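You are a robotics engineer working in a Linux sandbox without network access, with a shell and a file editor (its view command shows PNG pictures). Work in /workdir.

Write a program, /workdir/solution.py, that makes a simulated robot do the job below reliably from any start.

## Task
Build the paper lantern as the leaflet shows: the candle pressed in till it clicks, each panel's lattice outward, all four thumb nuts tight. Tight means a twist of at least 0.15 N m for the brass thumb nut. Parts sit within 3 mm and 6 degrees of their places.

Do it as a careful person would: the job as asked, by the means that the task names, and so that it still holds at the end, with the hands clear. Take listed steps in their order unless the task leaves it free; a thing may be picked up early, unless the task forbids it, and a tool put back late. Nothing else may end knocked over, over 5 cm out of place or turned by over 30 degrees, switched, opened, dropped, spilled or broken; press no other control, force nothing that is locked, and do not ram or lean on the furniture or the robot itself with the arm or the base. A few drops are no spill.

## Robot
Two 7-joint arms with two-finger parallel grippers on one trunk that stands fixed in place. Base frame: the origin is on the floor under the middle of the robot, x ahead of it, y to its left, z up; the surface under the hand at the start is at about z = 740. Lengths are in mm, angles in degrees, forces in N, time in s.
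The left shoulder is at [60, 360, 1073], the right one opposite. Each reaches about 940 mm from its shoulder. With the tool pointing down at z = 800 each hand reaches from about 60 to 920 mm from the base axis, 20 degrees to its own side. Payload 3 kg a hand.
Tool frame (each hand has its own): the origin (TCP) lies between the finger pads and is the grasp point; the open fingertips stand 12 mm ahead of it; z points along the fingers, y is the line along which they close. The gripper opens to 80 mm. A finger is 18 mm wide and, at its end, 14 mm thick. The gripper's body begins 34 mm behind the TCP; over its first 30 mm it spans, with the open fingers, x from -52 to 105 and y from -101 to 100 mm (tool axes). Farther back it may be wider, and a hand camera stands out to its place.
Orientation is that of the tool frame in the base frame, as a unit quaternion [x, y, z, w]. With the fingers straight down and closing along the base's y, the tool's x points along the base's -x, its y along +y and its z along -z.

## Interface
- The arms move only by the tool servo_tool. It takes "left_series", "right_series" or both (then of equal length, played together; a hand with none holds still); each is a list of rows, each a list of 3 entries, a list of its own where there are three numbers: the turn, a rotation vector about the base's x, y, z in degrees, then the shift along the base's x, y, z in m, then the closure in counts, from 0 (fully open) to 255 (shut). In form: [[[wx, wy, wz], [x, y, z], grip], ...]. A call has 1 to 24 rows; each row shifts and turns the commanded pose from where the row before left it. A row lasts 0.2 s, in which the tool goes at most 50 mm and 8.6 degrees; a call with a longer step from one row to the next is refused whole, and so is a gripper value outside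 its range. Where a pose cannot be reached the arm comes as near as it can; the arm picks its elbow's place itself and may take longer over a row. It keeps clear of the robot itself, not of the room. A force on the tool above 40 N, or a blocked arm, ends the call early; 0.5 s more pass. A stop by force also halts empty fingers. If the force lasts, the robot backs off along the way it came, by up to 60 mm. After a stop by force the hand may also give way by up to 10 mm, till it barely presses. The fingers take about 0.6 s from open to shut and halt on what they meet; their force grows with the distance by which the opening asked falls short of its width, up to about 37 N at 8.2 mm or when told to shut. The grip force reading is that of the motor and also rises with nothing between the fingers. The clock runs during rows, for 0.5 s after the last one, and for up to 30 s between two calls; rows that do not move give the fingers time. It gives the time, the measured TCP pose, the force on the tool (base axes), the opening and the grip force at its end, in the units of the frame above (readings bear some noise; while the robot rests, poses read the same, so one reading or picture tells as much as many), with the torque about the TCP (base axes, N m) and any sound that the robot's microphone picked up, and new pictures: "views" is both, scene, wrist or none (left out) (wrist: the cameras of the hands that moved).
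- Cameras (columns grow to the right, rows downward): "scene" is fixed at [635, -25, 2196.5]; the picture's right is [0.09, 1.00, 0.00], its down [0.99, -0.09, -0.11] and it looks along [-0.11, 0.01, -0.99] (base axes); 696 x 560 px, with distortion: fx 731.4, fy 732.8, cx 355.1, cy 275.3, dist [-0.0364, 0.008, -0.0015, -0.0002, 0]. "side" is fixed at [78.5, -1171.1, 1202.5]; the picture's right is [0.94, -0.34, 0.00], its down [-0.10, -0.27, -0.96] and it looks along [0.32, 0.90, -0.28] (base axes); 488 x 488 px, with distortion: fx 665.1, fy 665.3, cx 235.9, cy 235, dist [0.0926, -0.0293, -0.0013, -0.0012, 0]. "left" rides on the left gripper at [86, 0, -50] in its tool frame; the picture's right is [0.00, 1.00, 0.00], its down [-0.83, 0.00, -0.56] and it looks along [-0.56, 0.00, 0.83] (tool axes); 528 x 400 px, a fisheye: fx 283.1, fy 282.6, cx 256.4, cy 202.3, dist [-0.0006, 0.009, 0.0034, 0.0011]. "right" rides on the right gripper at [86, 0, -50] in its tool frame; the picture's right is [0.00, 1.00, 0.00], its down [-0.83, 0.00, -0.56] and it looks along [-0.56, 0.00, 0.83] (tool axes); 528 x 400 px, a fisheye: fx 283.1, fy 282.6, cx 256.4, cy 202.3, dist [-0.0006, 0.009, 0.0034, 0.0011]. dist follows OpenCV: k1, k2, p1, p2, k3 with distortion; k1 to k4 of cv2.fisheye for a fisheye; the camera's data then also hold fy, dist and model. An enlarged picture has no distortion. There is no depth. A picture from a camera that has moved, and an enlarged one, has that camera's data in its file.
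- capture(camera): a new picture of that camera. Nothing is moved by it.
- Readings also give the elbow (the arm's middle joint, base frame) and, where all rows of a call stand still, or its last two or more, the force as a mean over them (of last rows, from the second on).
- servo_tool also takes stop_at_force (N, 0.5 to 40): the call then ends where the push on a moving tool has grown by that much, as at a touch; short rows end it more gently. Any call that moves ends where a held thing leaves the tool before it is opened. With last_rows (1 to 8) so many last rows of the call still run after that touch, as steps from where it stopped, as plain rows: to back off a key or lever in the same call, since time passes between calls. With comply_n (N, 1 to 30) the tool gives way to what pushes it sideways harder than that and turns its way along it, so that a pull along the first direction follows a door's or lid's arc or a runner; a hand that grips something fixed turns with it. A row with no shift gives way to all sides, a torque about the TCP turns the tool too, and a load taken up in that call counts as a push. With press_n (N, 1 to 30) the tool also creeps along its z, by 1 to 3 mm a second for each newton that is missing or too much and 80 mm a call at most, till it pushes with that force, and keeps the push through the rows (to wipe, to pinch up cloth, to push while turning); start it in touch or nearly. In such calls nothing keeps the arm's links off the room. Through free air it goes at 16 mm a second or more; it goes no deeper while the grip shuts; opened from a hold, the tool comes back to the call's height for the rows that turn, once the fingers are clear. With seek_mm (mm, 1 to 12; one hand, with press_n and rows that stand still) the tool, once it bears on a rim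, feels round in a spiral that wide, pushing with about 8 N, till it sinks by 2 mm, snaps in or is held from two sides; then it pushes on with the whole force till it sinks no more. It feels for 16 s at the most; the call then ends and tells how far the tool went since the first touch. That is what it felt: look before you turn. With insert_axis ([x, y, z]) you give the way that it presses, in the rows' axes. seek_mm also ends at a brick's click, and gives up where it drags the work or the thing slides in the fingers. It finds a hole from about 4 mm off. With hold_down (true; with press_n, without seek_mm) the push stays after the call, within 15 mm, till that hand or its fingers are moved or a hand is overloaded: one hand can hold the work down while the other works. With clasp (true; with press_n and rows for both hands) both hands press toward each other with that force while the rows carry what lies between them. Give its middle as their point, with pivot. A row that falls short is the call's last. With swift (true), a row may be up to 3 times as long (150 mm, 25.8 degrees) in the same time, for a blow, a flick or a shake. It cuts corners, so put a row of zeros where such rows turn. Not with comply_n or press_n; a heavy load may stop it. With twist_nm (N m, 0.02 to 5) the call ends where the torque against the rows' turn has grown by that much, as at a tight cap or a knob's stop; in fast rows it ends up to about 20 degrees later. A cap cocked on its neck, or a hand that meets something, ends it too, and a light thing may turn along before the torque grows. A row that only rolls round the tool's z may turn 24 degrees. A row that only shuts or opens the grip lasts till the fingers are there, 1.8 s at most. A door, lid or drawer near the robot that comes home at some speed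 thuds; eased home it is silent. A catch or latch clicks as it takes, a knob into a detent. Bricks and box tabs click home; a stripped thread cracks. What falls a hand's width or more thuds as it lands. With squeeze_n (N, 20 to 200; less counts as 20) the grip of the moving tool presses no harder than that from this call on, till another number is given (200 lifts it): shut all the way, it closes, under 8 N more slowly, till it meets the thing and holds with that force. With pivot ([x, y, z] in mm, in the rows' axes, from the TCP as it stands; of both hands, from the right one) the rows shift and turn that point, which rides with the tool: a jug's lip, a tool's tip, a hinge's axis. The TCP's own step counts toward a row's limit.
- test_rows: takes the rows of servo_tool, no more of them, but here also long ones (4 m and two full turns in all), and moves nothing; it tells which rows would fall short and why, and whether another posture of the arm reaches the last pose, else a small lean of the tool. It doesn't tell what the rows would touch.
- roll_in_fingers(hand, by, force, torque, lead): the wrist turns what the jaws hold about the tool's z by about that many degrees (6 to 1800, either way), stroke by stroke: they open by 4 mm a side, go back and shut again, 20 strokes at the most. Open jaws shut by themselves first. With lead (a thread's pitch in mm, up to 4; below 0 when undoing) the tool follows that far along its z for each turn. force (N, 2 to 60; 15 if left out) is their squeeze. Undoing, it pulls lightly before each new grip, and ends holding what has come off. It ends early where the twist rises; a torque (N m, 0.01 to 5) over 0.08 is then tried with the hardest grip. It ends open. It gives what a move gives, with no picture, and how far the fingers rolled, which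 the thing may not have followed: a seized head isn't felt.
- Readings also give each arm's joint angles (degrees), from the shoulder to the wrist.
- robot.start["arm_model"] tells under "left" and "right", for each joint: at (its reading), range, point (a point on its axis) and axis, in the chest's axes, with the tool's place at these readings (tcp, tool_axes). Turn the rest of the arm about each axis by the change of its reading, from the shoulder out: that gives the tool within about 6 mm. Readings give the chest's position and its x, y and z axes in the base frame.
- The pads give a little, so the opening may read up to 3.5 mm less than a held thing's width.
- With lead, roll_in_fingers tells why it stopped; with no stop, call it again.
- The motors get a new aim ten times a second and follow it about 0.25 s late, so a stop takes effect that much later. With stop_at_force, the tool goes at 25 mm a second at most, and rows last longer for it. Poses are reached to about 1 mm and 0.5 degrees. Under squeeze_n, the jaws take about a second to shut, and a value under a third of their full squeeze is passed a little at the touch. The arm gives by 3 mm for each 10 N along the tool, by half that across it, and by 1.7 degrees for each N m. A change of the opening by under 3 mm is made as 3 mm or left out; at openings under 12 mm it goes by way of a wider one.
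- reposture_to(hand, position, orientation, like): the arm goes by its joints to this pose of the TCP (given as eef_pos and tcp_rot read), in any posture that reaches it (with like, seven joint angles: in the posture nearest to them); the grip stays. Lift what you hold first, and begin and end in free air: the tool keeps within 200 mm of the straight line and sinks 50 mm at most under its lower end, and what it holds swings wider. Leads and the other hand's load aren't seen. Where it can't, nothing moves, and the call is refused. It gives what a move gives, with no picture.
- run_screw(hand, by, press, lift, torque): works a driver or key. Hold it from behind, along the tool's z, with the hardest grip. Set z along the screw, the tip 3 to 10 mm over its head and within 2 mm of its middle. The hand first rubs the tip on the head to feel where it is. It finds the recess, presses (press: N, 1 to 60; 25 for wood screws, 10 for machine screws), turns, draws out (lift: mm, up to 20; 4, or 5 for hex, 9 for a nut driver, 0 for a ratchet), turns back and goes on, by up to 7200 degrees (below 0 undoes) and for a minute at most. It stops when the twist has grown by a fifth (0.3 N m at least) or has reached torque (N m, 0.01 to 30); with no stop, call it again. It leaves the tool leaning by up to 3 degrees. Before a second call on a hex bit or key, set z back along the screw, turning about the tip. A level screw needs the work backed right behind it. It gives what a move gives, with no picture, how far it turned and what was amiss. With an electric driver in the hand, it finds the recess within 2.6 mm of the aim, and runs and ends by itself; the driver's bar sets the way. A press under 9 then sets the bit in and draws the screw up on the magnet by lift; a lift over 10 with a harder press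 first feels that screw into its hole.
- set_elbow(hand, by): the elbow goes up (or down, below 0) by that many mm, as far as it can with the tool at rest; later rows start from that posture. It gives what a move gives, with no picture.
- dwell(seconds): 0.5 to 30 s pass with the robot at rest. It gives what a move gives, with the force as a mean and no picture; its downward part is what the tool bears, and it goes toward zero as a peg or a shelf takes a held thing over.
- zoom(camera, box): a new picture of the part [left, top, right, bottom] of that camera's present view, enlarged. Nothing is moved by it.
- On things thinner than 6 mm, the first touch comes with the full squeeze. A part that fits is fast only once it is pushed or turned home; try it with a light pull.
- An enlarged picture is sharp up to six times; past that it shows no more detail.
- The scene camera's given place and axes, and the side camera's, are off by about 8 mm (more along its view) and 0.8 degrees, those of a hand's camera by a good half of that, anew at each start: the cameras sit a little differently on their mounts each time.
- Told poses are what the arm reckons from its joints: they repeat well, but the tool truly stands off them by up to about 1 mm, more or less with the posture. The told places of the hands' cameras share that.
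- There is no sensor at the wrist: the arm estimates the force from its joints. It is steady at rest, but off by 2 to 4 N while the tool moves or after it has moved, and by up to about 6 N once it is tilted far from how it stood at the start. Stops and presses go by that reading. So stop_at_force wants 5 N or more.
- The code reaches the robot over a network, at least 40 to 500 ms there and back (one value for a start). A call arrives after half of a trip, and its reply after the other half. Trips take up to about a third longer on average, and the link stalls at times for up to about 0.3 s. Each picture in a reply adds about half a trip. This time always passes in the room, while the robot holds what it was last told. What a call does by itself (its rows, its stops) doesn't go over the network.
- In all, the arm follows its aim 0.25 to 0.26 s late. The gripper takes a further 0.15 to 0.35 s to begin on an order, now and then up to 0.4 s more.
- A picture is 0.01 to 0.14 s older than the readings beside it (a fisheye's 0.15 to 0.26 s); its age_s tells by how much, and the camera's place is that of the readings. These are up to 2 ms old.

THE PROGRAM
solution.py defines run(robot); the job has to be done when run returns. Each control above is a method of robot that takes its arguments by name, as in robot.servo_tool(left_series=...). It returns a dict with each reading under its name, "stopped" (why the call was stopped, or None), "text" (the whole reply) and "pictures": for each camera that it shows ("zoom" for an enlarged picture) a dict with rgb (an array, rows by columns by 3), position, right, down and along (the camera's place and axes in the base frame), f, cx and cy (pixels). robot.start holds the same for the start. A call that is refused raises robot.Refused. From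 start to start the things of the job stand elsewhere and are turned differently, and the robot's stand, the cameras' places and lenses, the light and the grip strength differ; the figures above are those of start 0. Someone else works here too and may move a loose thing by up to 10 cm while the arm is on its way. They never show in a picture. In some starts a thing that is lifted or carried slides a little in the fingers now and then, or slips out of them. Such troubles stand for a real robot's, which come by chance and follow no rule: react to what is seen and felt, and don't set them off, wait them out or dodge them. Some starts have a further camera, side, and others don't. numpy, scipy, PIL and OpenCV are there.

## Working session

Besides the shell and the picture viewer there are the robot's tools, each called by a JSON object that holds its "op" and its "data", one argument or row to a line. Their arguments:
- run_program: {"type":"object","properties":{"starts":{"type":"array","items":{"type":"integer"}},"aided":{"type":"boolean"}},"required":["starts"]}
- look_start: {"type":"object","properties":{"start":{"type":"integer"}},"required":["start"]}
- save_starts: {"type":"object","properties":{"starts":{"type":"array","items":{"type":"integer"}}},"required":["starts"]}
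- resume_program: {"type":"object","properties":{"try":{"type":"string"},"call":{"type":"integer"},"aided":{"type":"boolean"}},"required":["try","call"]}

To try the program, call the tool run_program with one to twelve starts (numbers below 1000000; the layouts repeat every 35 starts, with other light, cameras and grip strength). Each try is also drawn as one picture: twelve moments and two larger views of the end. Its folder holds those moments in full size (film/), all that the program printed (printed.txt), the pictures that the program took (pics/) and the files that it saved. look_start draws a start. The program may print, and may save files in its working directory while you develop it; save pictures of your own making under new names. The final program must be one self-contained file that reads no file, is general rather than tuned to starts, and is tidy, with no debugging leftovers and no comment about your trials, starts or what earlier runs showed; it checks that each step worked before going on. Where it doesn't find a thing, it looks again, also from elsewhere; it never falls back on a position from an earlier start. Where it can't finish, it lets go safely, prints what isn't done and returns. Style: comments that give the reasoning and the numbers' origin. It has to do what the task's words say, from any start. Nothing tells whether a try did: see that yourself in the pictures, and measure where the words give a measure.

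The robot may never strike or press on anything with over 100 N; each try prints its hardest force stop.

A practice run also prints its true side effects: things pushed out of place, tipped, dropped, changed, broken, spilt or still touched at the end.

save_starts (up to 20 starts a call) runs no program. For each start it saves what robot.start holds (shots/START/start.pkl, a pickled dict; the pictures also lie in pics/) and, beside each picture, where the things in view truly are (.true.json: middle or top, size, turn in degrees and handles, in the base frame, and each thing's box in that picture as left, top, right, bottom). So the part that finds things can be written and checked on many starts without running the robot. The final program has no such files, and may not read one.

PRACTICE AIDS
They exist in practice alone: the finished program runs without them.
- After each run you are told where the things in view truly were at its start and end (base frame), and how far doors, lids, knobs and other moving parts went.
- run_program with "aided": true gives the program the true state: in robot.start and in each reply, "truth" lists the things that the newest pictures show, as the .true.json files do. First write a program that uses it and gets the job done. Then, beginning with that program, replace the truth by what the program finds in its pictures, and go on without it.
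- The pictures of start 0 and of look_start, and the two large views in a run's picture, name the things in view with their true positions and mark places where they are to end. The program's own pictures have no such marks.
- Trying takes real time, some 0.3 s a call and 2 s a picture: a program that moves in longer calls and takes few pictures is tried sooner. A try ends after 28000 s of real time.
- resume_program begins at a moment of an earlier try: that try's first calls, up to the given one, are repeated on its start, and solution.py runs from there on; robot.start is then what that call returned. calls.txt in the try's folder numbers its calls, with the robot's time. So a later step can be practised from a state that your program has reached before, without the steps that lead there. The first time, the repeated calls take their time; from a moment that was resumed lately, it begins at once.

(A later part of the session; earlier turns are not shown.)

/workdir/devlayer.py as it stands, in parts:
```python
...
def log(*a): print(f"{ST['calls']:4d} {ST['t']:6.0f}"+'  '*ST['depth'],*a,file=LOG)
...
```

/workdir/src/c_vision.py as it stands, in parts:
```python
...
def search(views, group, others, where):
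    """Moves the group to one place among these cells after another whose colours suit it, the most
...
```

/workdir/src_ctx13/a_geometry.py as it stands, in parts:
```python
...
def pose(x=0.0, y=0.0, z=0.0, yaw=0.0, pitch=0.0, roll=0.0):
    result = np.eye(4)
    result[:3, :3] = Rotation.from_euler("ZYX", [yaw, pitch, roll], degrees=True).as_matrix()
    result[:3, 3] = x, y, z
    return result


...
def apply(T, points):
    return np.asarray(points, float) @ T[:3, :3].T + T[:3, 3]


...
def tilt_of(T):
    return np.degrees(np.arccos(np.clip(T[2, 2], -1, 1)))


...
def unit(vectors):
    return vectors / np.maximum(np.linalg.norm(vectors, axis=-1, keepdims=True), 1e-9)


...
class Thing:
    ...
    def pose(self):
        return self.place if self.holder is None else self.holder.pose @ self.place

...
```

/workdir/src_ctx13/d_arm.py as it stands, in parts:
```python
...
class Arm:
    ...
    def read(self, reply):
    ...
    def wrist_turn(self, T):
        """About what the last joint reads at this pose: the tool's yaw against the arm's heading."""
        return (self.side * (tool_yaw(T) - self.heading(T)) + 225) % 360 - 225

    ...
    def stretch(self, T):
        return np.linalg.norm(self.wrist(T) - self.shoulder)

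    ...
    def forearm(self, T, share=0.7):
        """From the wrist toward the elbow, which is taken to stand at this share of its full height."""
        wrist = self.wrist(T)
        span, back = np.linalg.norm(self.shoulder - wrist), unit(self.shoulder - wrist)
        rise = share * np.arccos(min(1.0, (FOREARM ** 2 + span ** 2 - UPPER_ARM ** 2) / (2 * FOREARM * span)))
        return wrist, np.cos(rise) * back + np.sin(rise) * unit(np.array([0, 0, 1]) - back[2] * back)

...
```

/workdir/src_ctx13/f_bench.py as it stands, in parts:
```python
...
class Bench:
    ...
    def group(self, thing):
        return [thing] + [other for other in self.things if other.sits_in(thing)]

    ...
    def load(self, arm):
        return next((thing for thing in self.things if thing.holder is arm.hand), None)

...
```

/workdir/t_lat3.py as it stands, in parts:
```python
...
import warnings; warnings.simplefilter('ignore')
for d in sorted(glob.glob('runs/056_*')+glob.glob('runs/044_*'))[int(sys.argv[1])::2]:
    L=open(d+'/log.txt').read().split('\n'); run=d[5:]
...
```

View /tmp/m.png

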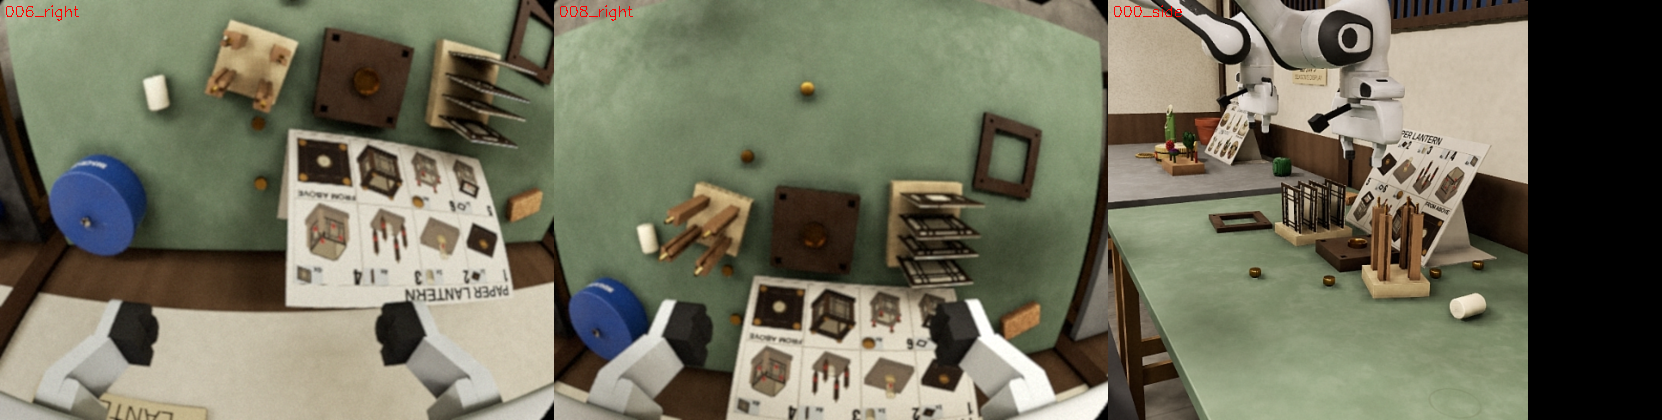

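```bash
cd /workdir && grep -n "!!\|> unwind\|reposture" runs/058_start98/log.txt | cut -c1-150 | awk 'NR<=24'; n=$(grep -n "lies where" runs/058_start98/log.txt | head -1 | cut -d: -f1); sed -n "$((n-32)),$((n+2))p" runs/058_start98/log.txt | cut -c1-190; tail -8 runs/058_start98/log.txt | cut -c1-200
```

```text
39:  45    108   reposture right (400.0 -560.0 1120.0|180.0 0.0 180.0) => None
62:  75    166   reposture left (400.0 560.0 1120.0|180.0 0.0 180.0) => None
68:  88    196 reposture right (400.0 -560.0 1120.0|180.0 0.0 180.0) => None
75:  90    200   !! plan no grip takes the candle to its place
143: 164    313       !! lower the right arm fell short of its goal
145: 167    323       reposture right (400.0 -560.0 1128.0|180.0 0.0 180.0) => None
153: 176    340       !! lower the right arm fell short of its goal
155: 179    350       reposture right (400.0 -560.0 1128.0|180.0 0.0 180.0) => None
171: 198    384     !! put the candle doesn't go into its place
195: 223    429   reposture right (400.0 -560.0 1120.0|180.0 0.0 180.0) => None
464: 469    805       !! lower the left arm was stopped on its way: stopped in row 4 (left hand): the held thing left the tool; the commanded pose is 
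465: 469    805     !! put the frame has slipped from the fingers
588: 662   1359   !! plan no grip takes the nut to its place
615: 692   1412     !! grasp the fingers closed to 37.1 mm, not on the nut
663: 760   1635   !! plan no grip takes the nut to its place
695: 790   1666   !! plan no grip takes the nut to its place
709: 802   1666     !! plan no grip takes the nut to its place
722: 814   1666     !! plan no grip takes the nut to its place
724: 814   1666     !! draw_lantern_off the nut lies where no hand gets at it
739: 826   1666   !! plan no grip takes the nut to its place
753: 838   1666     !! plan no grip takes the nut to its place
766: 850   1666     !! plan no grip takes the nut to its place
768: 850   1666     !! draw_lantern_off the nut lies where no hand gets at it
783: 862   1666   !! plan no grip takes the nut to its place
 788   1666   test_rows right hand would fall short: row 2, 3, 4, 5, 6, 7, 8, 9, 10, 11, 12, 13, 14, 15, 16, 17, 18, 19, 20, 21, 22 (row 2: joint 5, 6 at its end (1 is at the shoulder); shor
 789   1666   test_rows right hand would fall short: row 2, 3, 4, 5, 6, 7, 8, 9, 10, 11, 12, 13, 14, 15, 16, 17, 18, 19, 20, 21 (row 2: joint 5, 6 at its end (1 is at the shoulder); short by
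 790   1666   test_rows right hand would fall short: row 2, 3, 4, 5, 6, 7, 8, 9, 10, 11, 12, 13, 14, 15, 16, 17, 18, 19, 20, 21 (row 2: joint 5, 6 at its end (1 is at the shoulder); short by
 790   1666   !! plan no grip takes the nut to its place
 790   1666   > move_aside  
 791   1666     test_rows right hand would fall short: row 2, 3, 4, 5, 6, 7, 8, 9, 10, 11, 12 (row 2: joint 5, 6 at its end (1 is at the shoulder); short by 2.0 mm and 12.0 degrees; another 
 792   1666     test_rows right hand would fall short: row 2, 3, 4, 5, 6, 7, 8, 9, 10, 11, 12, 13 (row 2: joint 5, 6 at its end (1 is at the shoulder); short by 1.0 mm and 6.0 degrees; anoth
 793   1666     test_rows right hand would fall short: row 2, 3, 4, 5, 6, 7, 8, 9, 10, 11, 12, 13 (row 2: joint 5, 6 at its end (1 is at the shoulder); short by 2.0 mm and 12.0 degrees; anot
 794   1666     test_rows right hand would fall short: row 2, 3, 4, 5, 6, 7, 8, 9, 10, 11 (row 2: joint 5, 6 at its end (1 is at the shoulder); short by 2.0 mm and 18.0 degrees; another post
 795   1666     test_rows right hand would fall short: row 2, 3, 4, 5, 6, 7, 8, 9, 10, 11, 12, 13, 14 (row 2: joint 5, 6 at its end (1 is at the shoulder); short by 1.0 mm and 6.0 degrees; a
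 796   1666     test_rows right hand would fall short: row 2, 3, 4, 5, 6, 7, 8, 9, 10, 11, 12, 13 (row 2: joint 5, 6 at its end (1 is at the shoulder); short by 1.0 mm and 18.0 degrees; anot
 797   1666     test_rows right hand would fall short: row 2, 3, 4, 5, 6, 7, 8, 9, 10, 11, 12 (row 2: joint 5, 6 at its end (1 is at the shoulder); short by 2.0 mm and 18.0 degrees; another 
 798   1666     test_rows right hand would fall short: row 2, 3, 4, 5, 6, 7, 8, 9, 10, 11 (row 2: joint 5, 6 at its end (1 is at the shoulder); short by 1.0 mm and 7.0 degrees; another postu
 799   1666     test_rows right hand would fall short: row 2, 3, 4, 5, 6, 7, 8, 9, 10, 11, 12, 13, 14 (row 2: joint 5, 6 at its end (1 is at the shoulder); short by 1.0 mm and 18.0 degrees; 
 800   1666     test_rows right hand would fall short: row 2, 3, 4, 5, 6, 7, 8, 9, 10, 11, 12, 13 (row 2: joint 5, 6 at its end (1 is at the shoulder); short by 2.0 mm and 12.0 degrees; anot
 801   1666     test_rows right hand would fall short: row 2, 3, 4, 5, 6, 7, 8, 9, 10, 11, 12, 13, 14 (row 2: joint 5, 6 at its end (1 is at the shoulder); short by 1.0 mm and 6.0 degrees; a
 802   1666     test_rows right hand would fall short: row 2, 3, 4, 5, 6, 7, 8, 9, 10, 11, 12, 13 (row 2: joint 5, 6 at its end (1 is at the shoulder); short by 2.0 mm and 12.0 degrees; anot
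 802   1666     !! plan no grip takes the nut to its place
 803   1666     test_rows right hand would fall short: row 2, 3, 4, 5, 6, 7, 8, 9, 10, 11, 12 (row 2: joint 5, 6 at its end (1 is at the shoulder); short by 2.0 mm and 12.0 degrees; another 
 804   1666     test_rows right hand would fall short: row 2, 3, 4, 5, 6, 7, 8, 9, 10, 11, 12, 13 (row 2: joint 5, 6 at its end (1 is at the shoulder); short by 1.0 mm and 6.0 degrees; anoth
 805   1666     test_rows right hand would fall short: row 2, 3, 4, 5, 6, 7, 8, 9, 10, 11, 12, 13 (row 2: joint 5, 6 at its end (1 is at the shoulder); short by 2.0 mm and 12.0 degrees; anot
 806   1666     test_rows right hand would fall short: row 2, 3, 4, 5, 6, 7, 8, 9, 10, 11 (row 2: joint 5, 6 at its end (1 is at the shoulder); short by 2.0 mm and 18.0 degrees; another post
 807   1666     test_rows right hand would fall short: row 2, 3, 4, 5, 6, 7, 8, 9, 10, 11, 12, 13, 14 (row 2: joint 5, 6 at its end (1 is at the shoulder); short by 1.0 mm and 6.0 degrees; a
 808   1666     test_rows right hand would fall short: row 2, 3, 4, 5, 6, 7, 8, 9, 10, 11, 12, 13 (row 2: joint 5, 6 at its end (1 is at the shoulder); short by 1.0 mm and 18.0 degrees; anot
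 809   1666     test_rows right hand would fall short: row 2, 3, 4, 5, 6, 7, 8, 9, 10, 11, 12 (row 2: joint 5, 6 at its end (1 is at the shoulder); short by 2.0 mm and 18.0 degrees; another 
 810   1666     test_rows right hand would fall short: row 2, 3, 4, 5, 6, 7, 8, 9, 10, 11 (row 2: joint 5, 6 at its end (1 is at the shoulder); short by 1.0 mm and 7.0 degrees; another postu
 811   1666     test_rows right hand would fall short: row 2, 3, 4, 5, 6, 7, 8, 9, 10, 11, 12, 13, 14 (row 2: joint 5, 6 at its end (1 is at the shoulder); short by 1.0 mm and 18.0 degrees; 
 812   1666     test_rows right hand would fall short: row 2, 3, 4, 5, 6, 7, 8, 9, 10, 11, 12, 13 (row 2: joint 5, 6 at its end (1 is at the shoulder); short by 2.0 mm and 12.0 degrees; anot
 813   1666     test_rows right hand would fall short: row 2, 3, 4, 5, 6, 7, 8, 9, 10, 11, 12, 13, 14 (row 2: joint 5, 6 at its end (1 is at the shoulder); short by 1.0 mm and 6.0 degrees; a
 814   1666     test_rows right hand would fall short: row 2, 3, 4, 5, 6, 7, 8, 9, 10, 11, 12, 13 (row 2: joint 5, 6 at its end (1 is at the shoulder); short by 2.0 mm and 12.0 degrees; anot
 814   1666     !! plan no grip takes the nut to its place
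 814   1666   > draw_lantern_off  nut(695.0 -420.0 740.0|-33.1 0.0 0.0)
 814   1666     !! draw_lantern_off the nut lies where no hand gets at it
 814   1666 joints [  43   32  -62  109 -116  -21  -41] [-20 -30  -9 140  -5  69 -26]
 814   1666 > fit_nut 
1393   1951 end frame(488.9 19.7 900.0|-129.4 0.0 0.0)
1393   1951 end candle(488.8 18.0 772.5|64.2 0.0 0.0)
1393   1951 end nut(695.0 -420.0 740.0|-33.1 0.0 0.0)
1393   1951 end nut(404.9 11.4 914.0|79.2 0.0 0.0)
1393   1951 end nut(573.7 26.7 914.0|79.2 0.0 0.0)
1393   1951 end nut(484.0 102.6 914.0|79.2 0.0 0.0)
1393   1951 mount (1.3 0.2 2.1|0.7 -0.5 0.1)
1393   1951 mount (3.7 -0.9 -0.6|0.1 -0.1 0.3)
```

```bash
cd /workdir && sed -n 661,694p runs/058_start98/log.txt | grep -v test_rows | cut -c1-190; grep -m3 "joint 5" runs/058_start98/log.txt | cut -c1-420; grep -B3 -A6 "can't rise" runs/058_start98/log.txt | cut -c1-260; python3 - <<'E'
import pickle
s=pickle.load(open('shots/0/start.pkl','rb')); m=s['arm_model']['right']
print([j['range'] for j in (m['joints'] if 'joints' in m else m.values()) if isinstance(j,dict) and 'range' in j])
E
sed -n 135,172p runs/058_start98/log.txt | cut -c1-200
```

```text
 760   1635 joints [ 22  21  17 102  -7  58  -9] [-20 -30  -9 140  -5  69 -26]
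 760   1635 > fit_nut 
 760   1635   !! plan no grip takes the nut to its place
 760   1635   > move_aside  
 761   1635     plan     => right nut(885.8 -68.4 740.0|-7.9 0.0 0.0) grip(-6.8 -1.8 17.0|15.0 -36.0 180.0)c5.5 seat(695.0 -420.0 740.0|-32.7 0.0 0.0)
 765   1644     fit 1 nut:0.98 | nut(2.2 2.5 -0.3|-0.2 0.0 0.0) 
 766   1644     plan     => right nut(888.3 -66.2 740.0|-8.1 0.0 0.0) grip(-6.8 -1.8 17.0|15.0 -42.0 180.0)c6.2 seat(695.0 -420.0 740.0|-33.1 0.0 0.0)
 767   1645     > grasp  right nut(888.3 -66.2 740.0|-8.1 0.0 0.0) grip(-6.8 -1.8 17.0|15.0 -42.0 180.0)c6.2
 768   1647       steer 1 miss [-0.06 -0.21  0.61] lag [0.45 0.17 1.22] q7 -128.5 -167 stretch 699
 770   1650       shut 22.6 38.8
 770   1650     grasp => [0. 0. 1.]
 772   1652     fit 1 nut:0.91 | nut(0.1 -0.3 -2.1|-0.0 0.0 -0.0) 
 772   1652     gauge_load  right nut(888.9 -65.8 761.6|-8.1 -0.2 -0.1) => 0.91
 772   1652     > put  right nut(888.9 -65.8 761.6|-8.1 -0.2 -0.1) seat(695.0 -420.0 740.0|-33.1 0.0 0.0)
 772   1652       > lower  right nut(888.9 -65.8 761.6|-8.1 -0.2 -0.1) seat(695.0 -420.0 740.0|-33.1 0.0 0.0) 0 0 False
 774   1657         steer 1 miss [0.51 0.14 0.97] lag [ 0.28 -0.09  1.28] q7 -25.3 -167 stretch 469
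 775   1660         touch stopped in row 11   F [-2.0, 0.6, 1.0] T [-0.06, 0.37, -0.12] o 22.6
 775   1660         sink_to right (688.3 -417.5 754.7|-18.1 -42.0 180.0) 6 => 6.91
 775   1660       lower => True
 775   1660     > release  right nut(694.9 -419.6 741.9|-33.1 -0.1 -0.0) seat(695.0 -420.0 740.0|-33.1 0.0 0.0)
 778   1666 joints [  43   32  -62  109 -116  -21  -41] [-20 -30  -9 140  -5  69 -26]
 778   1666 > fit_nut 
 779   1666   test_rows right hand would fall short: row 2, 3, 4, 5, 6, 7, 8, 9, 10, 11, 12, 13, 14, 15, 16, 17 (row 2: joint 5, 6 at its end (1 is at the shoulder); short by 1.0 mm and 7.0 degrees; another posture of the arm reaches the last pose)
 780   1666   test_rows right hand would fall short: row 2, 3, 4, 5, 6, 7, 8, 9, 10, 11, 12, 13, 14, 15, 16, 17 (row 2: joint 5, 6 at its end (1 is at the shoulder); short by 2.0 mm and 18.0 degrees; another posture of the arm reaches the last pose)
 781   1666   test_rows right hand would fall short: row 2, 3, 4, 5, 6, 7, 8, 9, 10, 11, 12, 13, 14, 15, 16, 17, 18 (row 2: joint 5, 6 at its end (1 is at the shoulder); short by 2.0 mm and 12.0 degrees; another posture of the arm reaches the last pose)
[]
 151    294     > lower  right candle(488.5 19.7 800.1|67.8 -0.0 0.2) seat(489.6 18.8 772.5|67.1 0.0 0.0) -1 0 True
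 153    297       fit 1 candle:1.00 | candle(-0.4 -0.1 0.1|-0.0 0.7 -0.0) 
 153    297       gauge_load  right candle(415.2 107.1 997.4|68.5 71.7 1.9) => 1.00
 155    300       fit 1 candle:0.50 base:0.68 | base(-0.2 -0.2 -1.9|-0.1 0.0 0.0) f155_3
 155    300       line_up  right candle(489.8 19.6 804.1|67.4 -0.3 0.3) seat(489.3 18.7 772.5|67.0 0.0 0.0) => True True
 161    307       steer 6 miss [0.28 0.18 0.72] lag [ 0.59 -0.81 -2.85] q7 -80.7 -26 stretch 393
 162    309       sink_to right (488.1 15.1 803.4|-112.7 51.8 -179.6) 6 => 9.97
 163    311       sink_to right (488.1 15.1 803.4|-112.7 51.8 -179.6) 16 => 4.17
 164    313       !! lower the right arm fell short of its goal
 165    316     > lower  right candle(488.0 16.6 948.0|67.9 0.0 0.6) seat(489.3 18.7 772.5|67.0 0.0 0.0) 0 1 True
 167    323       reposture right (400.0 -560.0 1128.0|180.0 0.0 180.0) => None
 169    328       fit 1 candle:1.00 | candle(0.3 -0.1 -0.0|0.0 -0.3 -0.1) 
 169    328       gauge_load  right candle(416.7 105.5 993.4|67.3 71.4 0.6) => 1.00
 171    332       fit 1 candle:0.44 base:0.63 | base(-0.4 -0.1 -1.7|0.3 0.0 0.0) f171_4
 171    332       line_up  right candle(491.2 18.4 800.5|67.3 -0.3 -0.0) seat(488.9 18.9 772.5|67.3 0.0 0.0) => True True
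 173    334       steer 2 miss [ 0.29 -0.18  0.45] lag [-1.08  0.5   0.24] q7 -42.3 -26 stretch 392
 174    336       sink_to right (487.2 16.5 803.5|-112.6 51.5 -179.7) 6 => 9.74
 175    338       sink_to right (487.2 16.5 803.5|-112.6 51.5 -179.7) 16 => 4.24
 176    340       !! lower the right arm fell short of its goal
 177    343     > lower  right candle(487.1 18.7 947.4|67.7 0.2 0.2) seat(488.9 18.9 772.5|67.3 0.0 0.0) 0 -1 True
 179    350       reposture right (400.0 -560.0 1128.0|180.0 0.0 180.0) => None
 181    355       fit 1 candle:1.00 | candle(-0.0 -0.0 0.0|0.0 0.0 -0.0) 
 181    355       gauge_load  right candle(414.8 107.4 994.2|67.9 71.7 0.9) => 1.00
 183    358       fit 1 candle:0.54 base:0.66 | base(-0.9 0.4 -1.7|0.0 0.0 0.0) f183_5
 183    358       line_up  right candle(489.1 20.6 800.2|67.3 0.1 0.1) seat(488.4 19.8 772.5|67.3 0.0 0.0) => True True
 189    365       steer 6 miss [-0.51  0.67 -0.33] lag [ 0.3  -0.98  0.02] q7 -40.6 -26 stretch 393
 190    368       touch stopped in row 9 (  F [-2.5, -1.5, 2.0] T [-0.35, -0.07, -0.06] o 35.5
 190    368       sink_to right (488.5 16.6 803.5|-112.6 51.6 -179.8) 6 => 10.04
 191    370       sink_to right (488.5 16.6 803.5|-112.6 51.6 -179.8) 16 => 4.64
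 192    371     lower => False
 192    371     > lower  right candle(489.3 17.9 798.6|67.8 0.2 0.2) seat(488.4 -264.0 758.0|12.5 90.0 0.0) 0 0 False
 195    378       steer 1 miss [-0.33 -0.66  0.57] lag [ 0.93 -1.43 -2.98] q7 -2.6 0 stretch 541
 196    382       touch stopped in row 12   F [0.6, -1.1, 0.4] T [0.11, -0.46, 0.05] o 35.1
 196    382       sink_to right (523.6 -256.5 756.0|-167.4 -38.4 -179.9) 6 => 4.34
 196    382     lower => True
 196    382     > release  right candle(488.6 -263.9 757.3|79.9 89.5 67.4) seat(488.4 -264.0 758.0|12.5 90.0 0.0)
 198    384     !! put the candle doesn't go into its place
 199    388 joints [ 17  17  -5 108   1  94  -1] [ -6 -31 -21 140 -11  70 -20]
```

```bash
cd /workdir && cat devlayer.py; grep -h "fell short\|no way there" runs/05[68]_*/log.txt | cut -c1-140; for s in 102 106; do grep -B7 -A5 "fell short\|no way there" runs/058_start$s/log.txt | cut -c1-210; done
```

```text
import time,traceback,functools,pickle,warnings
warnings.simplefilter('ignore')
np.set_printoptions(precision=2,suppress=True,linewidth=250)
LOG=open('log.txt','w',buffering=1); ST=dict(calls=0,t=0,depth=0,n=0,job=None)
def log(*a): print(f"{ST['calls']:4d} {ST['t']:6.0f}"+'  '*ST['depth'],*a,file=LOG)
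def pp(T):
    e=Rotation.from_matrix(T[:3,:3]).as_euler('ZYX',degrees=True)
    return '(%.1f %.1f %.1f|%.1f %.1f %.1f)'%(*T[:3,3],*e)
def sh(x):
    if isinstance(x,Seat): return 'seat'+pp(x.pose)
    if isinstance(x,Thing): return x.kind+pp(x.pose)
    if isinstance(x,Arm): return x.name
    if isinstance(x,Grip): return f'grip{pp(x.place)}c{x.cost:.1f}'
    if isinstance(x,np.ndarray): return pp(x) if x.shape==(4,4) else (str(x) if x.size<17 else '')
    if isinstance(x,tuple): return ' '.join(sh(y) for y in x)
    if isinstance(x,(float,np.floating)): return f'{x:.2f}'
    if isinstance(x,(int,str,bool,np.bool_,np.integer)) or x is None: return str(x)
    return ''
def draw(view,things):
    im=np.clip(view.rgb,0,255).astype(np.uint8)[:,:,::-1].copy()
    for t in things:
        if not len(t.edge_points): continue
        T=t.pose; P=apply(T,t.edge_points); G=t.edge_tangents@T[:3,:3].T
        e=find_edges(view,P,G,things,0.8)
        if e is None: continue
        for (u,v),w in zip(view.project(P[e[0]]),e[4]): cv2.circle(im,(int(round(u)),int(round(v))),0 if view.lens.focal[0]<500 else 1,(255,255,0) if w>0 else (255,0,255),-1)
    return im
def traced(f,name,enter=False):
    @functools.wraps(f)
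    def g(*a,**k):
        if enter: log('>',name,*[sh(x) for x in a]); ST['depth']+=1
        try: r=f(*a,**k)
        except Setback as e:
            if not getattr(e,'told',0): log('!!',name,e); e.told=1
            raise
        finally:
            if enter: ST['depth']-=1
        if not enter or r is not None: log(name,*[sh(x) for x in a if not enter],'=>',sh(r))
        return r
    return g
for c,names in ((Bench,'survey view_fingertips calibrate find_again find_anywhere look_for identify'),(Fitter,'make_way drag draw_lantern_off grasp put lower release move_aside tip_up look_over'),(Lantern,'stand_post_up stand_panel_up scoop_up first_shove skim place_base fit_candle press_candle fit_post fit_panel fit_frame fit_nut tighten finish')):
    for n in names.split():
        if hasattr(c,n): setattr(c,n,traced(getattr(c,n),n,True))
for c,names in ((Fitter,'plan line_up gauge_load choose_work_spot feel_around'),(Arm,'sink_to reposture'),(Arm,'twist_in_steps'),(Lantern,'bears_twist')):
    for n in names.split(): setattr(c,n,traced(getattr(c,n),n))
for n in 'groove_turn wick_turn lattice_turn hunt'.split(): globals()[n]=traced(globals()[n],n)
_search=search
def search(views,group,others,where):
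    for r in _search(views,group,others,where): log('search',sh(group[0]),f'{r:.2f}'); yield r
_fit=fit
def fit(views,unknowns,things,span,parts=None):
    before=[u[0].pose for u in unknowns]; r=_fit(views,unknowns,things,span,parts)
    P=parts or [u[0] for u in unknowns]; tag=''
    if r[0]<.7 and r.max()<.9 or r[0]<.55 and P[0].kind!='panel' or ST.get('all'):
        tag=f"f{ST['calls']}_{ST['n']}"; ST['n']+=1; cv2.imwrite(tag+'.jpg',draw(views[-1],list({id(t):t for t in [*P,*things]}.values())))
    log('fit',len(views),' '.join(f'{p.kind}:{s:.2f}' for p,s in zip(P,r) if s>0 or p is P[0]),'|',' '.join(u[0].kind+pp(inverse(b)@u[0].pose) for u,b in list(zip(unknowns,before))[:4]),tag)
    return r
_steer=Arm.steer_to
def steer_to(s,target,point=(0,0,0),tolerance=0.35):
    c=ST['calls']; _steer(s,target,point,tolerance); log('steer',ST['calls']-c,'miss',apply(target,point)-apply(s.hand.pose,point),'lag',s.aim[:3,3]-s.hand.pose[:3,3],'q7',s.reply[s.name+'_joint angles'][6],round(s.wrist_turn(s.aim)),'stretch',round(s.stretch(s.aim)))
Arm.steer_to=steer_to
class Spy:
    def __init__(s,r): s._r=r; s.start=r.start; s.Refused=r.Refused
    def __getattr__(s,n):
        f=getattr(s._r,n)
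        def g(**k):
            r=f(**k); ST['calls']+=1; ST['t']=r.get('time_s',ST['t'])
            if n=='test_rows':
                if any('fall short' in key for key in r): log('test_rows',r['text'][:300].replace('\n',' '))
            elif n=='roll_in_fingers': h=k['hand']; log('roll',r['stopped'],r.get('fingers rolled'),r.get('strokes'),r[h+'_eef_pos'],'F',r[h+'_ft_force'],'T',r[h+'_ft_torque'],r.get('heard'))
            elif (r.get('stopped') and 'stop_at_force' not in k) or r.get('heard'): log('STOP',r.get('stopped'),'heard',r.get('heard'))
            elif r.get('stopped'): h='left' if 'left_series' in k else 'right'; log('touch',r['stopped'][:18],'' if 'changed by as much' in r['stopped'] else r['stopped'],'F',r[h+'_ft_force'],'T',r[h+'_ft_torque'],'o',r[h+'_opening'])
            if 0: h='left' if 'left_series' in k else 'right'; log('shut',r[h+'_opening'],r[h+'_finger_force'])
            return r
        return g
_init=Lantern.__init__
def init(s,r): _init(s,r); ST['job']=s
Lantern.__init__=init
_run=run
def run(robot):
    t=time.time()
    try: _run(Spy(robot))
    except Exception: log(traceback.format_exc()); print(traceback.format_exc()[-600:])
    for th in ST['job'].things: log('end',sh(th))
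    for a in ST['job'].arms: log('mount',pp(inverse(MOUNT)@a.mount.pose))
    print(f"real {time.time()-t:.0f}s cpu {time.process_time():.0f}s sim {ST['t']:.0f}s calls {ST['calls']}")

_lf=Bench.look_for
def lf(s,thing):
    dump(s,f"state{ST['calls']}.pkl"); return _lf(s,thing)
Bench.look_for=lf
def dump(s,f):
    D=dict(things=[(t.kind,t.place,t.home,s.things.index(t.holder) if t.holder in s.things else (None if t.holder is None else [a.name for a in s.arms if a.hand is t.holder][0]),t in s.fitted) for t in s.things],aloft=[t.aloft for t in s.things],
      arms=[(a.mount.pose,a.balance,a.aim,a.closure,vars(a.lens)) for a in s.arms],clutter=s.clutter.astype(np.float32),heights=s.heights.astype(np.float32),table=s.table,field=s.field,work=s.work_spot,sorted=s.panels_sorted,
      grip=s.grip and (s.grip.place,s.grip.width),origin=s.origin and (s.origin.place,s.things.index(s.origin.holder) if s.origin.holder else None))
    pickle.dump(D,open(f,'wb'))
_attempt=Lantern.attempt
def attempt(s,step,done,tries):
    def st():
        if s.surveyed: dump(s,f"step{ST['calls']}.pkl"); log('joints',*[np.round(a.joints).astype(int) for a in s.arms])
        step()
    return _attempt(s,st,done,tries)
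Lantern.attempt=attempt
_open=Arm.open_to
def open_to(s,w,**k):
    _open(s,w,**k)
    if w==0: log('shut',s.opening,s.reply[s.name+'_finger_force'])
Arm.open_to=open_to
 126    301       !! lower the right arm fell short of its goal
 112    235       !! lower the right arm fell short of its goal
 164    313       !! lower the right arm fell short of its goal
 176    340       !! lower the right arm fell short of its goal
 115    282   > put  right candle(336.1 -216.8 782.4|70.1 89.4 41.5) seat(437.0 44.0 772.5|65.4 0.0 0.0)
 115    282     > lower  right candle(336.1 -216.8 782.4|70.1 89.4 41.5) seat(437.0 44.0 772.5|65.4 0.0 0.0) 0 0 False
 117    289       fit 1 candle:0.69 base:0.90 | base(-0.9 1.0 -1.0|0.1 0.0 0.0) f117_4
 117    289       line_up  right candle(437.0 44.3 800.8|65.7 0.1 0.1) seat(437.0 45.4 772.5|65.5 0.0 0.0) => True True
 123    297       steer 6 miss [-0.02  0.2   0.78] lag [-0.19 -0.31  0.35] q7 -38.8 -19 stretch 377
 124    298       sink_to right (436.4 43.8 802.7|-114.4 44.5 -179.9) 6 => 30.22
 125    300       sink_to right (436.4 43.8 802.7|-114.4 44.5 -179.9) 16 => 25.42
 126    301       !! lower the right arm fell short of its goal
 127    304     > lower  right candle(437.6 44.7 948.4|66.2 0.2 0.1) seat(437.0 45.4 772.5|65.5 0.0 0.0) 0 0 True
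 129    312       reposture right (400.0 -560.0 1128.0|180.0 0.0 180.0) => None
 131    318       fit 1 candle:1.00 | candle(0.0 -0.1 -0.1|-0.0 0.6 -0.1) 
 131    318       gauge_load  right candle(424.7 135.5 990.4|65.1 65.4 -0.5) => 1.00
 133    322       fit 1 candle:0.71 base:0.89 | base(0.9 0.0 -0.3|-0.1 0.0 0.0) 
 100    216   > put  right candle(644.6 -275.7 781.6|-26.9 88.8 8.1) seat(446.2 49.2 772.5|66.3 0.0 0.0)
 100    216     > lower  right candle(644.6 -275.7 781.6|-26.9 88.8 8.1) seat(446.2 49.2 772.5|66.3 0.0 0.0) 0 0 False
 103    224       fit 1 candle:0.71 base:0.94 | base(-0.4 0.5 -0.9|-0.1 0.0 0.0) 
 103    224       line_up  right candle(446.2 49.7 799.4|66.1 -0.2 -0.2) seat(446.3 49.9 772.5|66.2 0.0 0.0) => True True
 109    229       steer 6 miss [0.63 0.22 0.29] lag [ 1.4  -0.89  1.37] q7 -44.6 -20 stretch 387
 110    231       sink_to right (446.2 49.8 803.1|-113.6 44.1 -179.7) 6 => 13.51
 111    233       sink_to right (446.2 49.8 803.1|-113.6 44.1 -179.7) 16 => 5.71
 112    235       !! lower the right arm fell short of its goal
 113    238     > lower  right candle(446.3 49.0 947.9|66.5 0.2 0.3) seat(446.3 49.9 772.5|66.2 0.0 0.0) 0 0 True
 114    241 > put  right candle(446.3 48.7 1132.5|66.6 0.3 0.4) seat(644.5 -276.2 758.0|-35.0 90.0 0.0)
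 114    241   > lower  right candle(446.3 48.7 1132.5|66.6 0.3 0.4) seat(644.5 -276.2 758.0|-35.0 90.0 0.0) 0 0 False
 114    241 > put  right candle(446.3 48.7 1132.5|66.6 0.3 0.4) seat(644.5 -276.2 758.0|-35.0 90.0 0.0)
 114    241   > lower  right candle(446.3 48.7 1132.5|66.6 0.3 0.4) seat(644.5 -276.2 758.0|-35.0 90.0 0.0) 0 0 False
```

```bash
cd /workdir && python3 - <<'E'
from sv import *
s=pickle.load(open('shots/0/start.pkl','rb')); m=s['arm_model']['right']
print({k:(v if k!='joints' else [(j['at'],j['range']) for j in v]) for k,v in m.items()} if isinstance(m,dict) else m)
class R: start=s
A={n:Arm(R,n) for n in ('left','right')}
rows=[]
for d in sorted(glob.glob('runs/05[68]_*')+glob.glob('runs/044_*')):
    L=open(d+'/log.txt').read().split('\n')
    for i,l in enumerate(L):
        m=re.search(r'sink_to (left|right) \((\S+) (\S+) (\S+)\|(\S+) (\S+) (\S+)\) (\d+) => (\S+)',l)
        if m and m.group(8)=='6':
            a=A[m.group(1)]; x,y,z,yw,p,r=map(float,m.groups()[1:7]); T=pose(x,y,z,yw,p,r)
            w,e=a.forearm(T,1.0); v=np.degrees(np.arcsin(e@unit(w-apply(T,(0,0,-207)))))
            ang=np.degrees(np.arccos(-e@T[:3,2]))
            q=[k for k in L[i-3:i] if 'steer' in k]; q=q[-1].split() if q else None
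            bad=any('fell short' in k for k in L[i:i+4])
            if v<15: rows.append((round(v),round(ang),round(a.stretch(T)),round(tilt_of(T)),round(a.wrist_turn(T)),q and (q[q.index('steer')+1],q[q.index('q7')+1]),m.group(9),d[5:],'BAD' if bad else ''))
for r in sorted(rows,key=lambda r:r[0]): print(*r)
E
```

```text
{'at': [12.75, -5.8, 5.27, 132.75, 0.78, 53.03, 17.75], 'range': [[-164.0, 164.0], [-99.0, 99.0], [-164.0, 164.0], [6.0, 174.0], [-164.0, 164.0], [-33.0, 179.0], [-209.0, 119.0]], 'point': [[60.0, -360.0, 0.0], [60.0, -360.0, 0.0], [28.9, -367.0, 314.4], [106.9, -341.6, 322.7], [446.4, -233.0, 157.7], [446.4, -233.0, 157.7], [530.2, -206.3, 50.7]], 'axis': [[0.0, 0.0, 1.0], [-0.2206, 0.9754, 0.0], [-0.0986, -0.0223, 0.9949], [-0.3088, 0.9511, -0.0093], [0.7616, 0.2414, -0.6014], [-0.3011, 0.9536, 0.0016], [-0.0004, 0.0015, -1.0]], 'slides': [False, False, False, False, False, False, False], 'tcp': [530.2, -206.2, -49.3], 'tool_axes': [[-1.0, 0.004, 0.0004], [0.004, 1.0, 0.0015], [-0.0004, 0.0015, -1.0]]}
-23 39 313 136 -19 ('6', '-134.9') 5.05 058_start99 
-22 38 326 136 -19 ('3', '-173.8') 12.41 044_start81 
-22 39 327 135 -18 ('6', '-136.9') 13.30 044_start81 
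-22 39 328 135 -18 ('3', '-139.2') 13.58 044_start81 
-22 39 327 135 -18 ('5', '-139.9') 11.12 044_start81 
-22 41 327 134 -18 ('5', '-141.9') 13.33 044_start81 
-21 35 358 135 -18 ('6', '-137.8') 5.72 044_start76 
-21 40 328 134 -19 ('6', '-140.8') 13.40 044_start81 
-21 34 358 135 -18 ('6', '-123.1') 4.95 058_start107 
-20 43 327 131 -18 ('6', '-137.9') 12.92 044_start81 
-20 43 328 131 -18 ('6', '-141.9') 12.99 044_start81 
-20 43 326 132 -18 ('6', '-143.6') 10.58 044_start81 
-20 43 327 131 -18 ('6', '-146.1') 12.73 044_start81 
-19 44 327 131 -18 ('2', '-146.5') 12.29 044_start81 
-19 37 320 136 -22 ('6', '-161.0') 5.52 044_start82 
-19 33 367 135 -19 ('3', '-153.0') 5.50 058_start100 
-18 45 328 130 -18 ('6', '-133.4') 12.90 044_start81 
-18 22 482 138 -170 ('1', '-124.6') 4.42 056_start86 
-18 30 390 135 -19 ('6', '-38.8') 30.22 058_start102 BAD
-18 31 389 135 -18 ('2', '58.4') 5.30 058_start102 
-17 41 290 135 -24 ('6', '-155.8') 5.11 044_start83 
-16 29 400 136 -19 ('6', '-44.6') 13.51 058_start106 BAD
-16 22 482 138 -167 ('1', '-25.3') 6.91 058_start98 
-15 35 399 130 -19 ('6', '-153.4') 5.51 058_start106 
-12 28 411 135 -22 ('6', '79.4') 5.48 044_start79 
-11 28 414 135 -23 ('2', '1.2') 5.25 056_start86 
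-10 28 418 135 -23 ('3', '-92.9') 5.26 056_start91 
-9 30 396 135 -25 ('3', '-160.6') 5.58 058_start105 
-8 34 407 130 -26 ('6', '-38.1') 10.27 058_start98 
-8 35 407 130 -25 ('4', '-69.4') 4.23 058_start98 
-7 7 474 149 0 ('1', '-36.9') 3.80 056_start88 
-7 36 407 129 -26 ('6', '-86.2') 9.31 058_start98 
-7 36 407 129 -26 ('2', '-85.1') 10.80 058_start98 
-7 37 405 128 -26 ('2', '-42.3') 9.74 058_start98 BAD
-6 37 405 128 -26 ('6', '-80.7') 9.97 058_start98 BAD
-6 37 406 128 -26 ('6', '-40.6') 10.04 058_start98 
-4 4 490 150 2 ('1', '-3.5') 4.14 044_start75 
-3 6 484 150 -9 ('1', '25.9') 4.28 058_start101 
-2 33 439 129 -29 ('3', '-52.5') 5.20 044_start77 
9 9 474 160 0 ('1', '-58.0') 4.84 058_start99 
10 10 416 165 0 ('1', '3.2') 4.56 044_start84 
12 13 509 160 -170 ('1', '-133.0') 4.66 044_start84 
13 13 508 160 -7 ('1', '-16.2') 3.33 058_start98 
15 37 334 140 57 ('5', '49.2') 5.45 044_start85 
15 15 313 180 -1 ('1', '-11.4') 3.49 056_start86 
```

```bash
cd /workdir && grep -v "test_rows\|^ *[0-9]* *[0-9]* end" runs/058_start98/log.txt | tail -8 | cut -c1-300; tail -8 runs/058_start98/calls.txt; python3 - <<'E'
from sv import *
s=pickle.load(open('shots/0/start.pkl','rb'))
class R: start=s
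A={n:Arm(R,n) for n in ('left','right')}
for d in sorted(glob.glob('runs/05[68]_*')+glob.glob('runs/044_*')):
    L=open(d+'/log.txt').read().split('\n'); on=False; out=[]
    for i,l in enumerate(L):
        if '> lower' in l: on='candle' in l and '772.5' in l.split('seat')[1]
        m=re.search(r'sink_to (left|right) \((\S+) (\S+) (\S+)\|(\S+) (\S+) (\S+)\) (\d+) => (\S+)',l)
        if 'lower =>' in l: on=False
        if m and on and m.group(8)=='6':
            a=A[m.group(1)]; x,y,z,yw,p,r=map(float,m.groups()[1:7]); T=pose(x,y,z,yw,p,r)
            w,e=a.forearm(T,1.0); v=np.degrees(np.arcsin(e@unit(w-apply(T,(0,0,-207)))))
            q=[k for k in L[i-3:i] if 'steer' in k]; q=q[-1].split() if q else None
            out.append((round(v),round(a.wrist_turn(T)),round(a.stretch(T)),q and q[q.index('steer')+1],'T' if 'touch' in L[i-1] else '-',round(float(m.group(9)))))
    print(d[5:],out[0][:3] if out else '',[o[3:] for o in out][:5])
E
```

```text
1366   1666   !! plan no grip takes the nut to its place
1366   1666   > move_aside  
1378   1666     !! plan no grip takes the nut to its place
1390   1666     !! plan no grip takes the nut to its place
1390   1666   > draw_lantern_off  nut(695.0 -420.0 740.0|-33.1 0.0 0.0)
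1390   1666     !! draw_lantern_off the nut lies where no hand gets at it
1393   1951 mount (1.3 0.2 2.1|0.7 -0.5 0.1)
1393   1951 mount (3.7 -0.9 -0.6|0.1 -0.1 0.3)
1386 1947.1 s test_rows
1387 1947.3 s test_rows
1388 1947.4 s test_rows
1389 1947.5 s test_rows
1390 1947.7 s test_rows
1391 1949.5 s servo_tool
1392 1950.3 s servo_tool
1393 1951.1 s servo_tool
044_start74 (32, 62, 497) [('3', 'T', 11), ('2', 'T', 5)]
044_start75 (28, 65, 417) [('1', 'T', 6)]
044_start76 (-21, -18, 358) [('6', 'T', 6)]
044_start77 (-2, -29, 439) [('3', 'T', 5)]
044_start78 (74, -113, 630) [('6', 'T', 6)]
044_start79 (-12, -22, 411) [('6', 'T', 5)]
044_start80 (38, -75, 459) [('6', 'T', 5)]
044_start81 (-22, -19, 326) [('3', 'T', 12), ('6', 'T', 13), ('3', 'T', 14), ('5', 'T', 11), ('5', 'T', 13)]
044_start82 (-19, -22, 320) [('6', 'T', 6)]
044_start83 (-17, -24, 290) [('6', 'T', 5)]
044_start84 (33, 61, 514) [('2', 'T', 5)]
044_start85 (15, 57, 334) [('5', 'T', 5)]
056_start86 (-11, -23, 414) [('2', 'T', 5)]
056_start87 (74, -112, 628) [('5', 'T', 5)]
056_start88 (65, -97, 600) [('4', 'T', 4)]
056_start89 (59, -111, 476) [('6', 'T', 5)]
056_start90 (24, 62, 404) [('2', 'T', 6)]
056_start91 (-10, -23, 418) [('3', 'T', 5)]
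056_start92 (35, 75, 433) [('6', 'T', 11), ('4', 'T', 5)]
056_start93 (65, -98, 598) [('1', 'T', 6)]
056_start94 (60, -105, 522) [('1', 'T', 5)]
056_start95  []
056_start96 (22, -62, 367) [('6', 'T', 5)]
056_start97 (45, -90, 441) [('2', 'T', 6)]
058_start100 (-19, -19, 367) [('3', 'T', 6)]
058_start101 (67, -100, 604) [('4', 'T', 5)]
058_start102 (-18, -19, 390) [('6', '-', 30), ('2', 'T', 5)]
058_start103 (53, -100, 452) [('6', 'T', 5)]
058_start104 (36, 76, 426) [('2', 'T', 6)]
058_start105 (-9, -25, 396) [('3', 'T', 6)]
058_start106 (-16, -19, 400) [('6', '-', 14), ('6', 'T', 6)]
058_start107 (-21, -18, 358) [('6', 'T', 5)]
058_start108 (65, -109, 552) [('3', 'T', 5)]
058_start109 (32, 63, 494) [('3', 'T', 6)]
058_start98 (-8, -26, 407) [('6', 'T', 10), ('6', 'T', 9), ('2', 'T', 11), ('6', '-', 10), ('2', '-', 10)]
058_start99 (-23, -19, 313) [('6', 'T', 5)]
```

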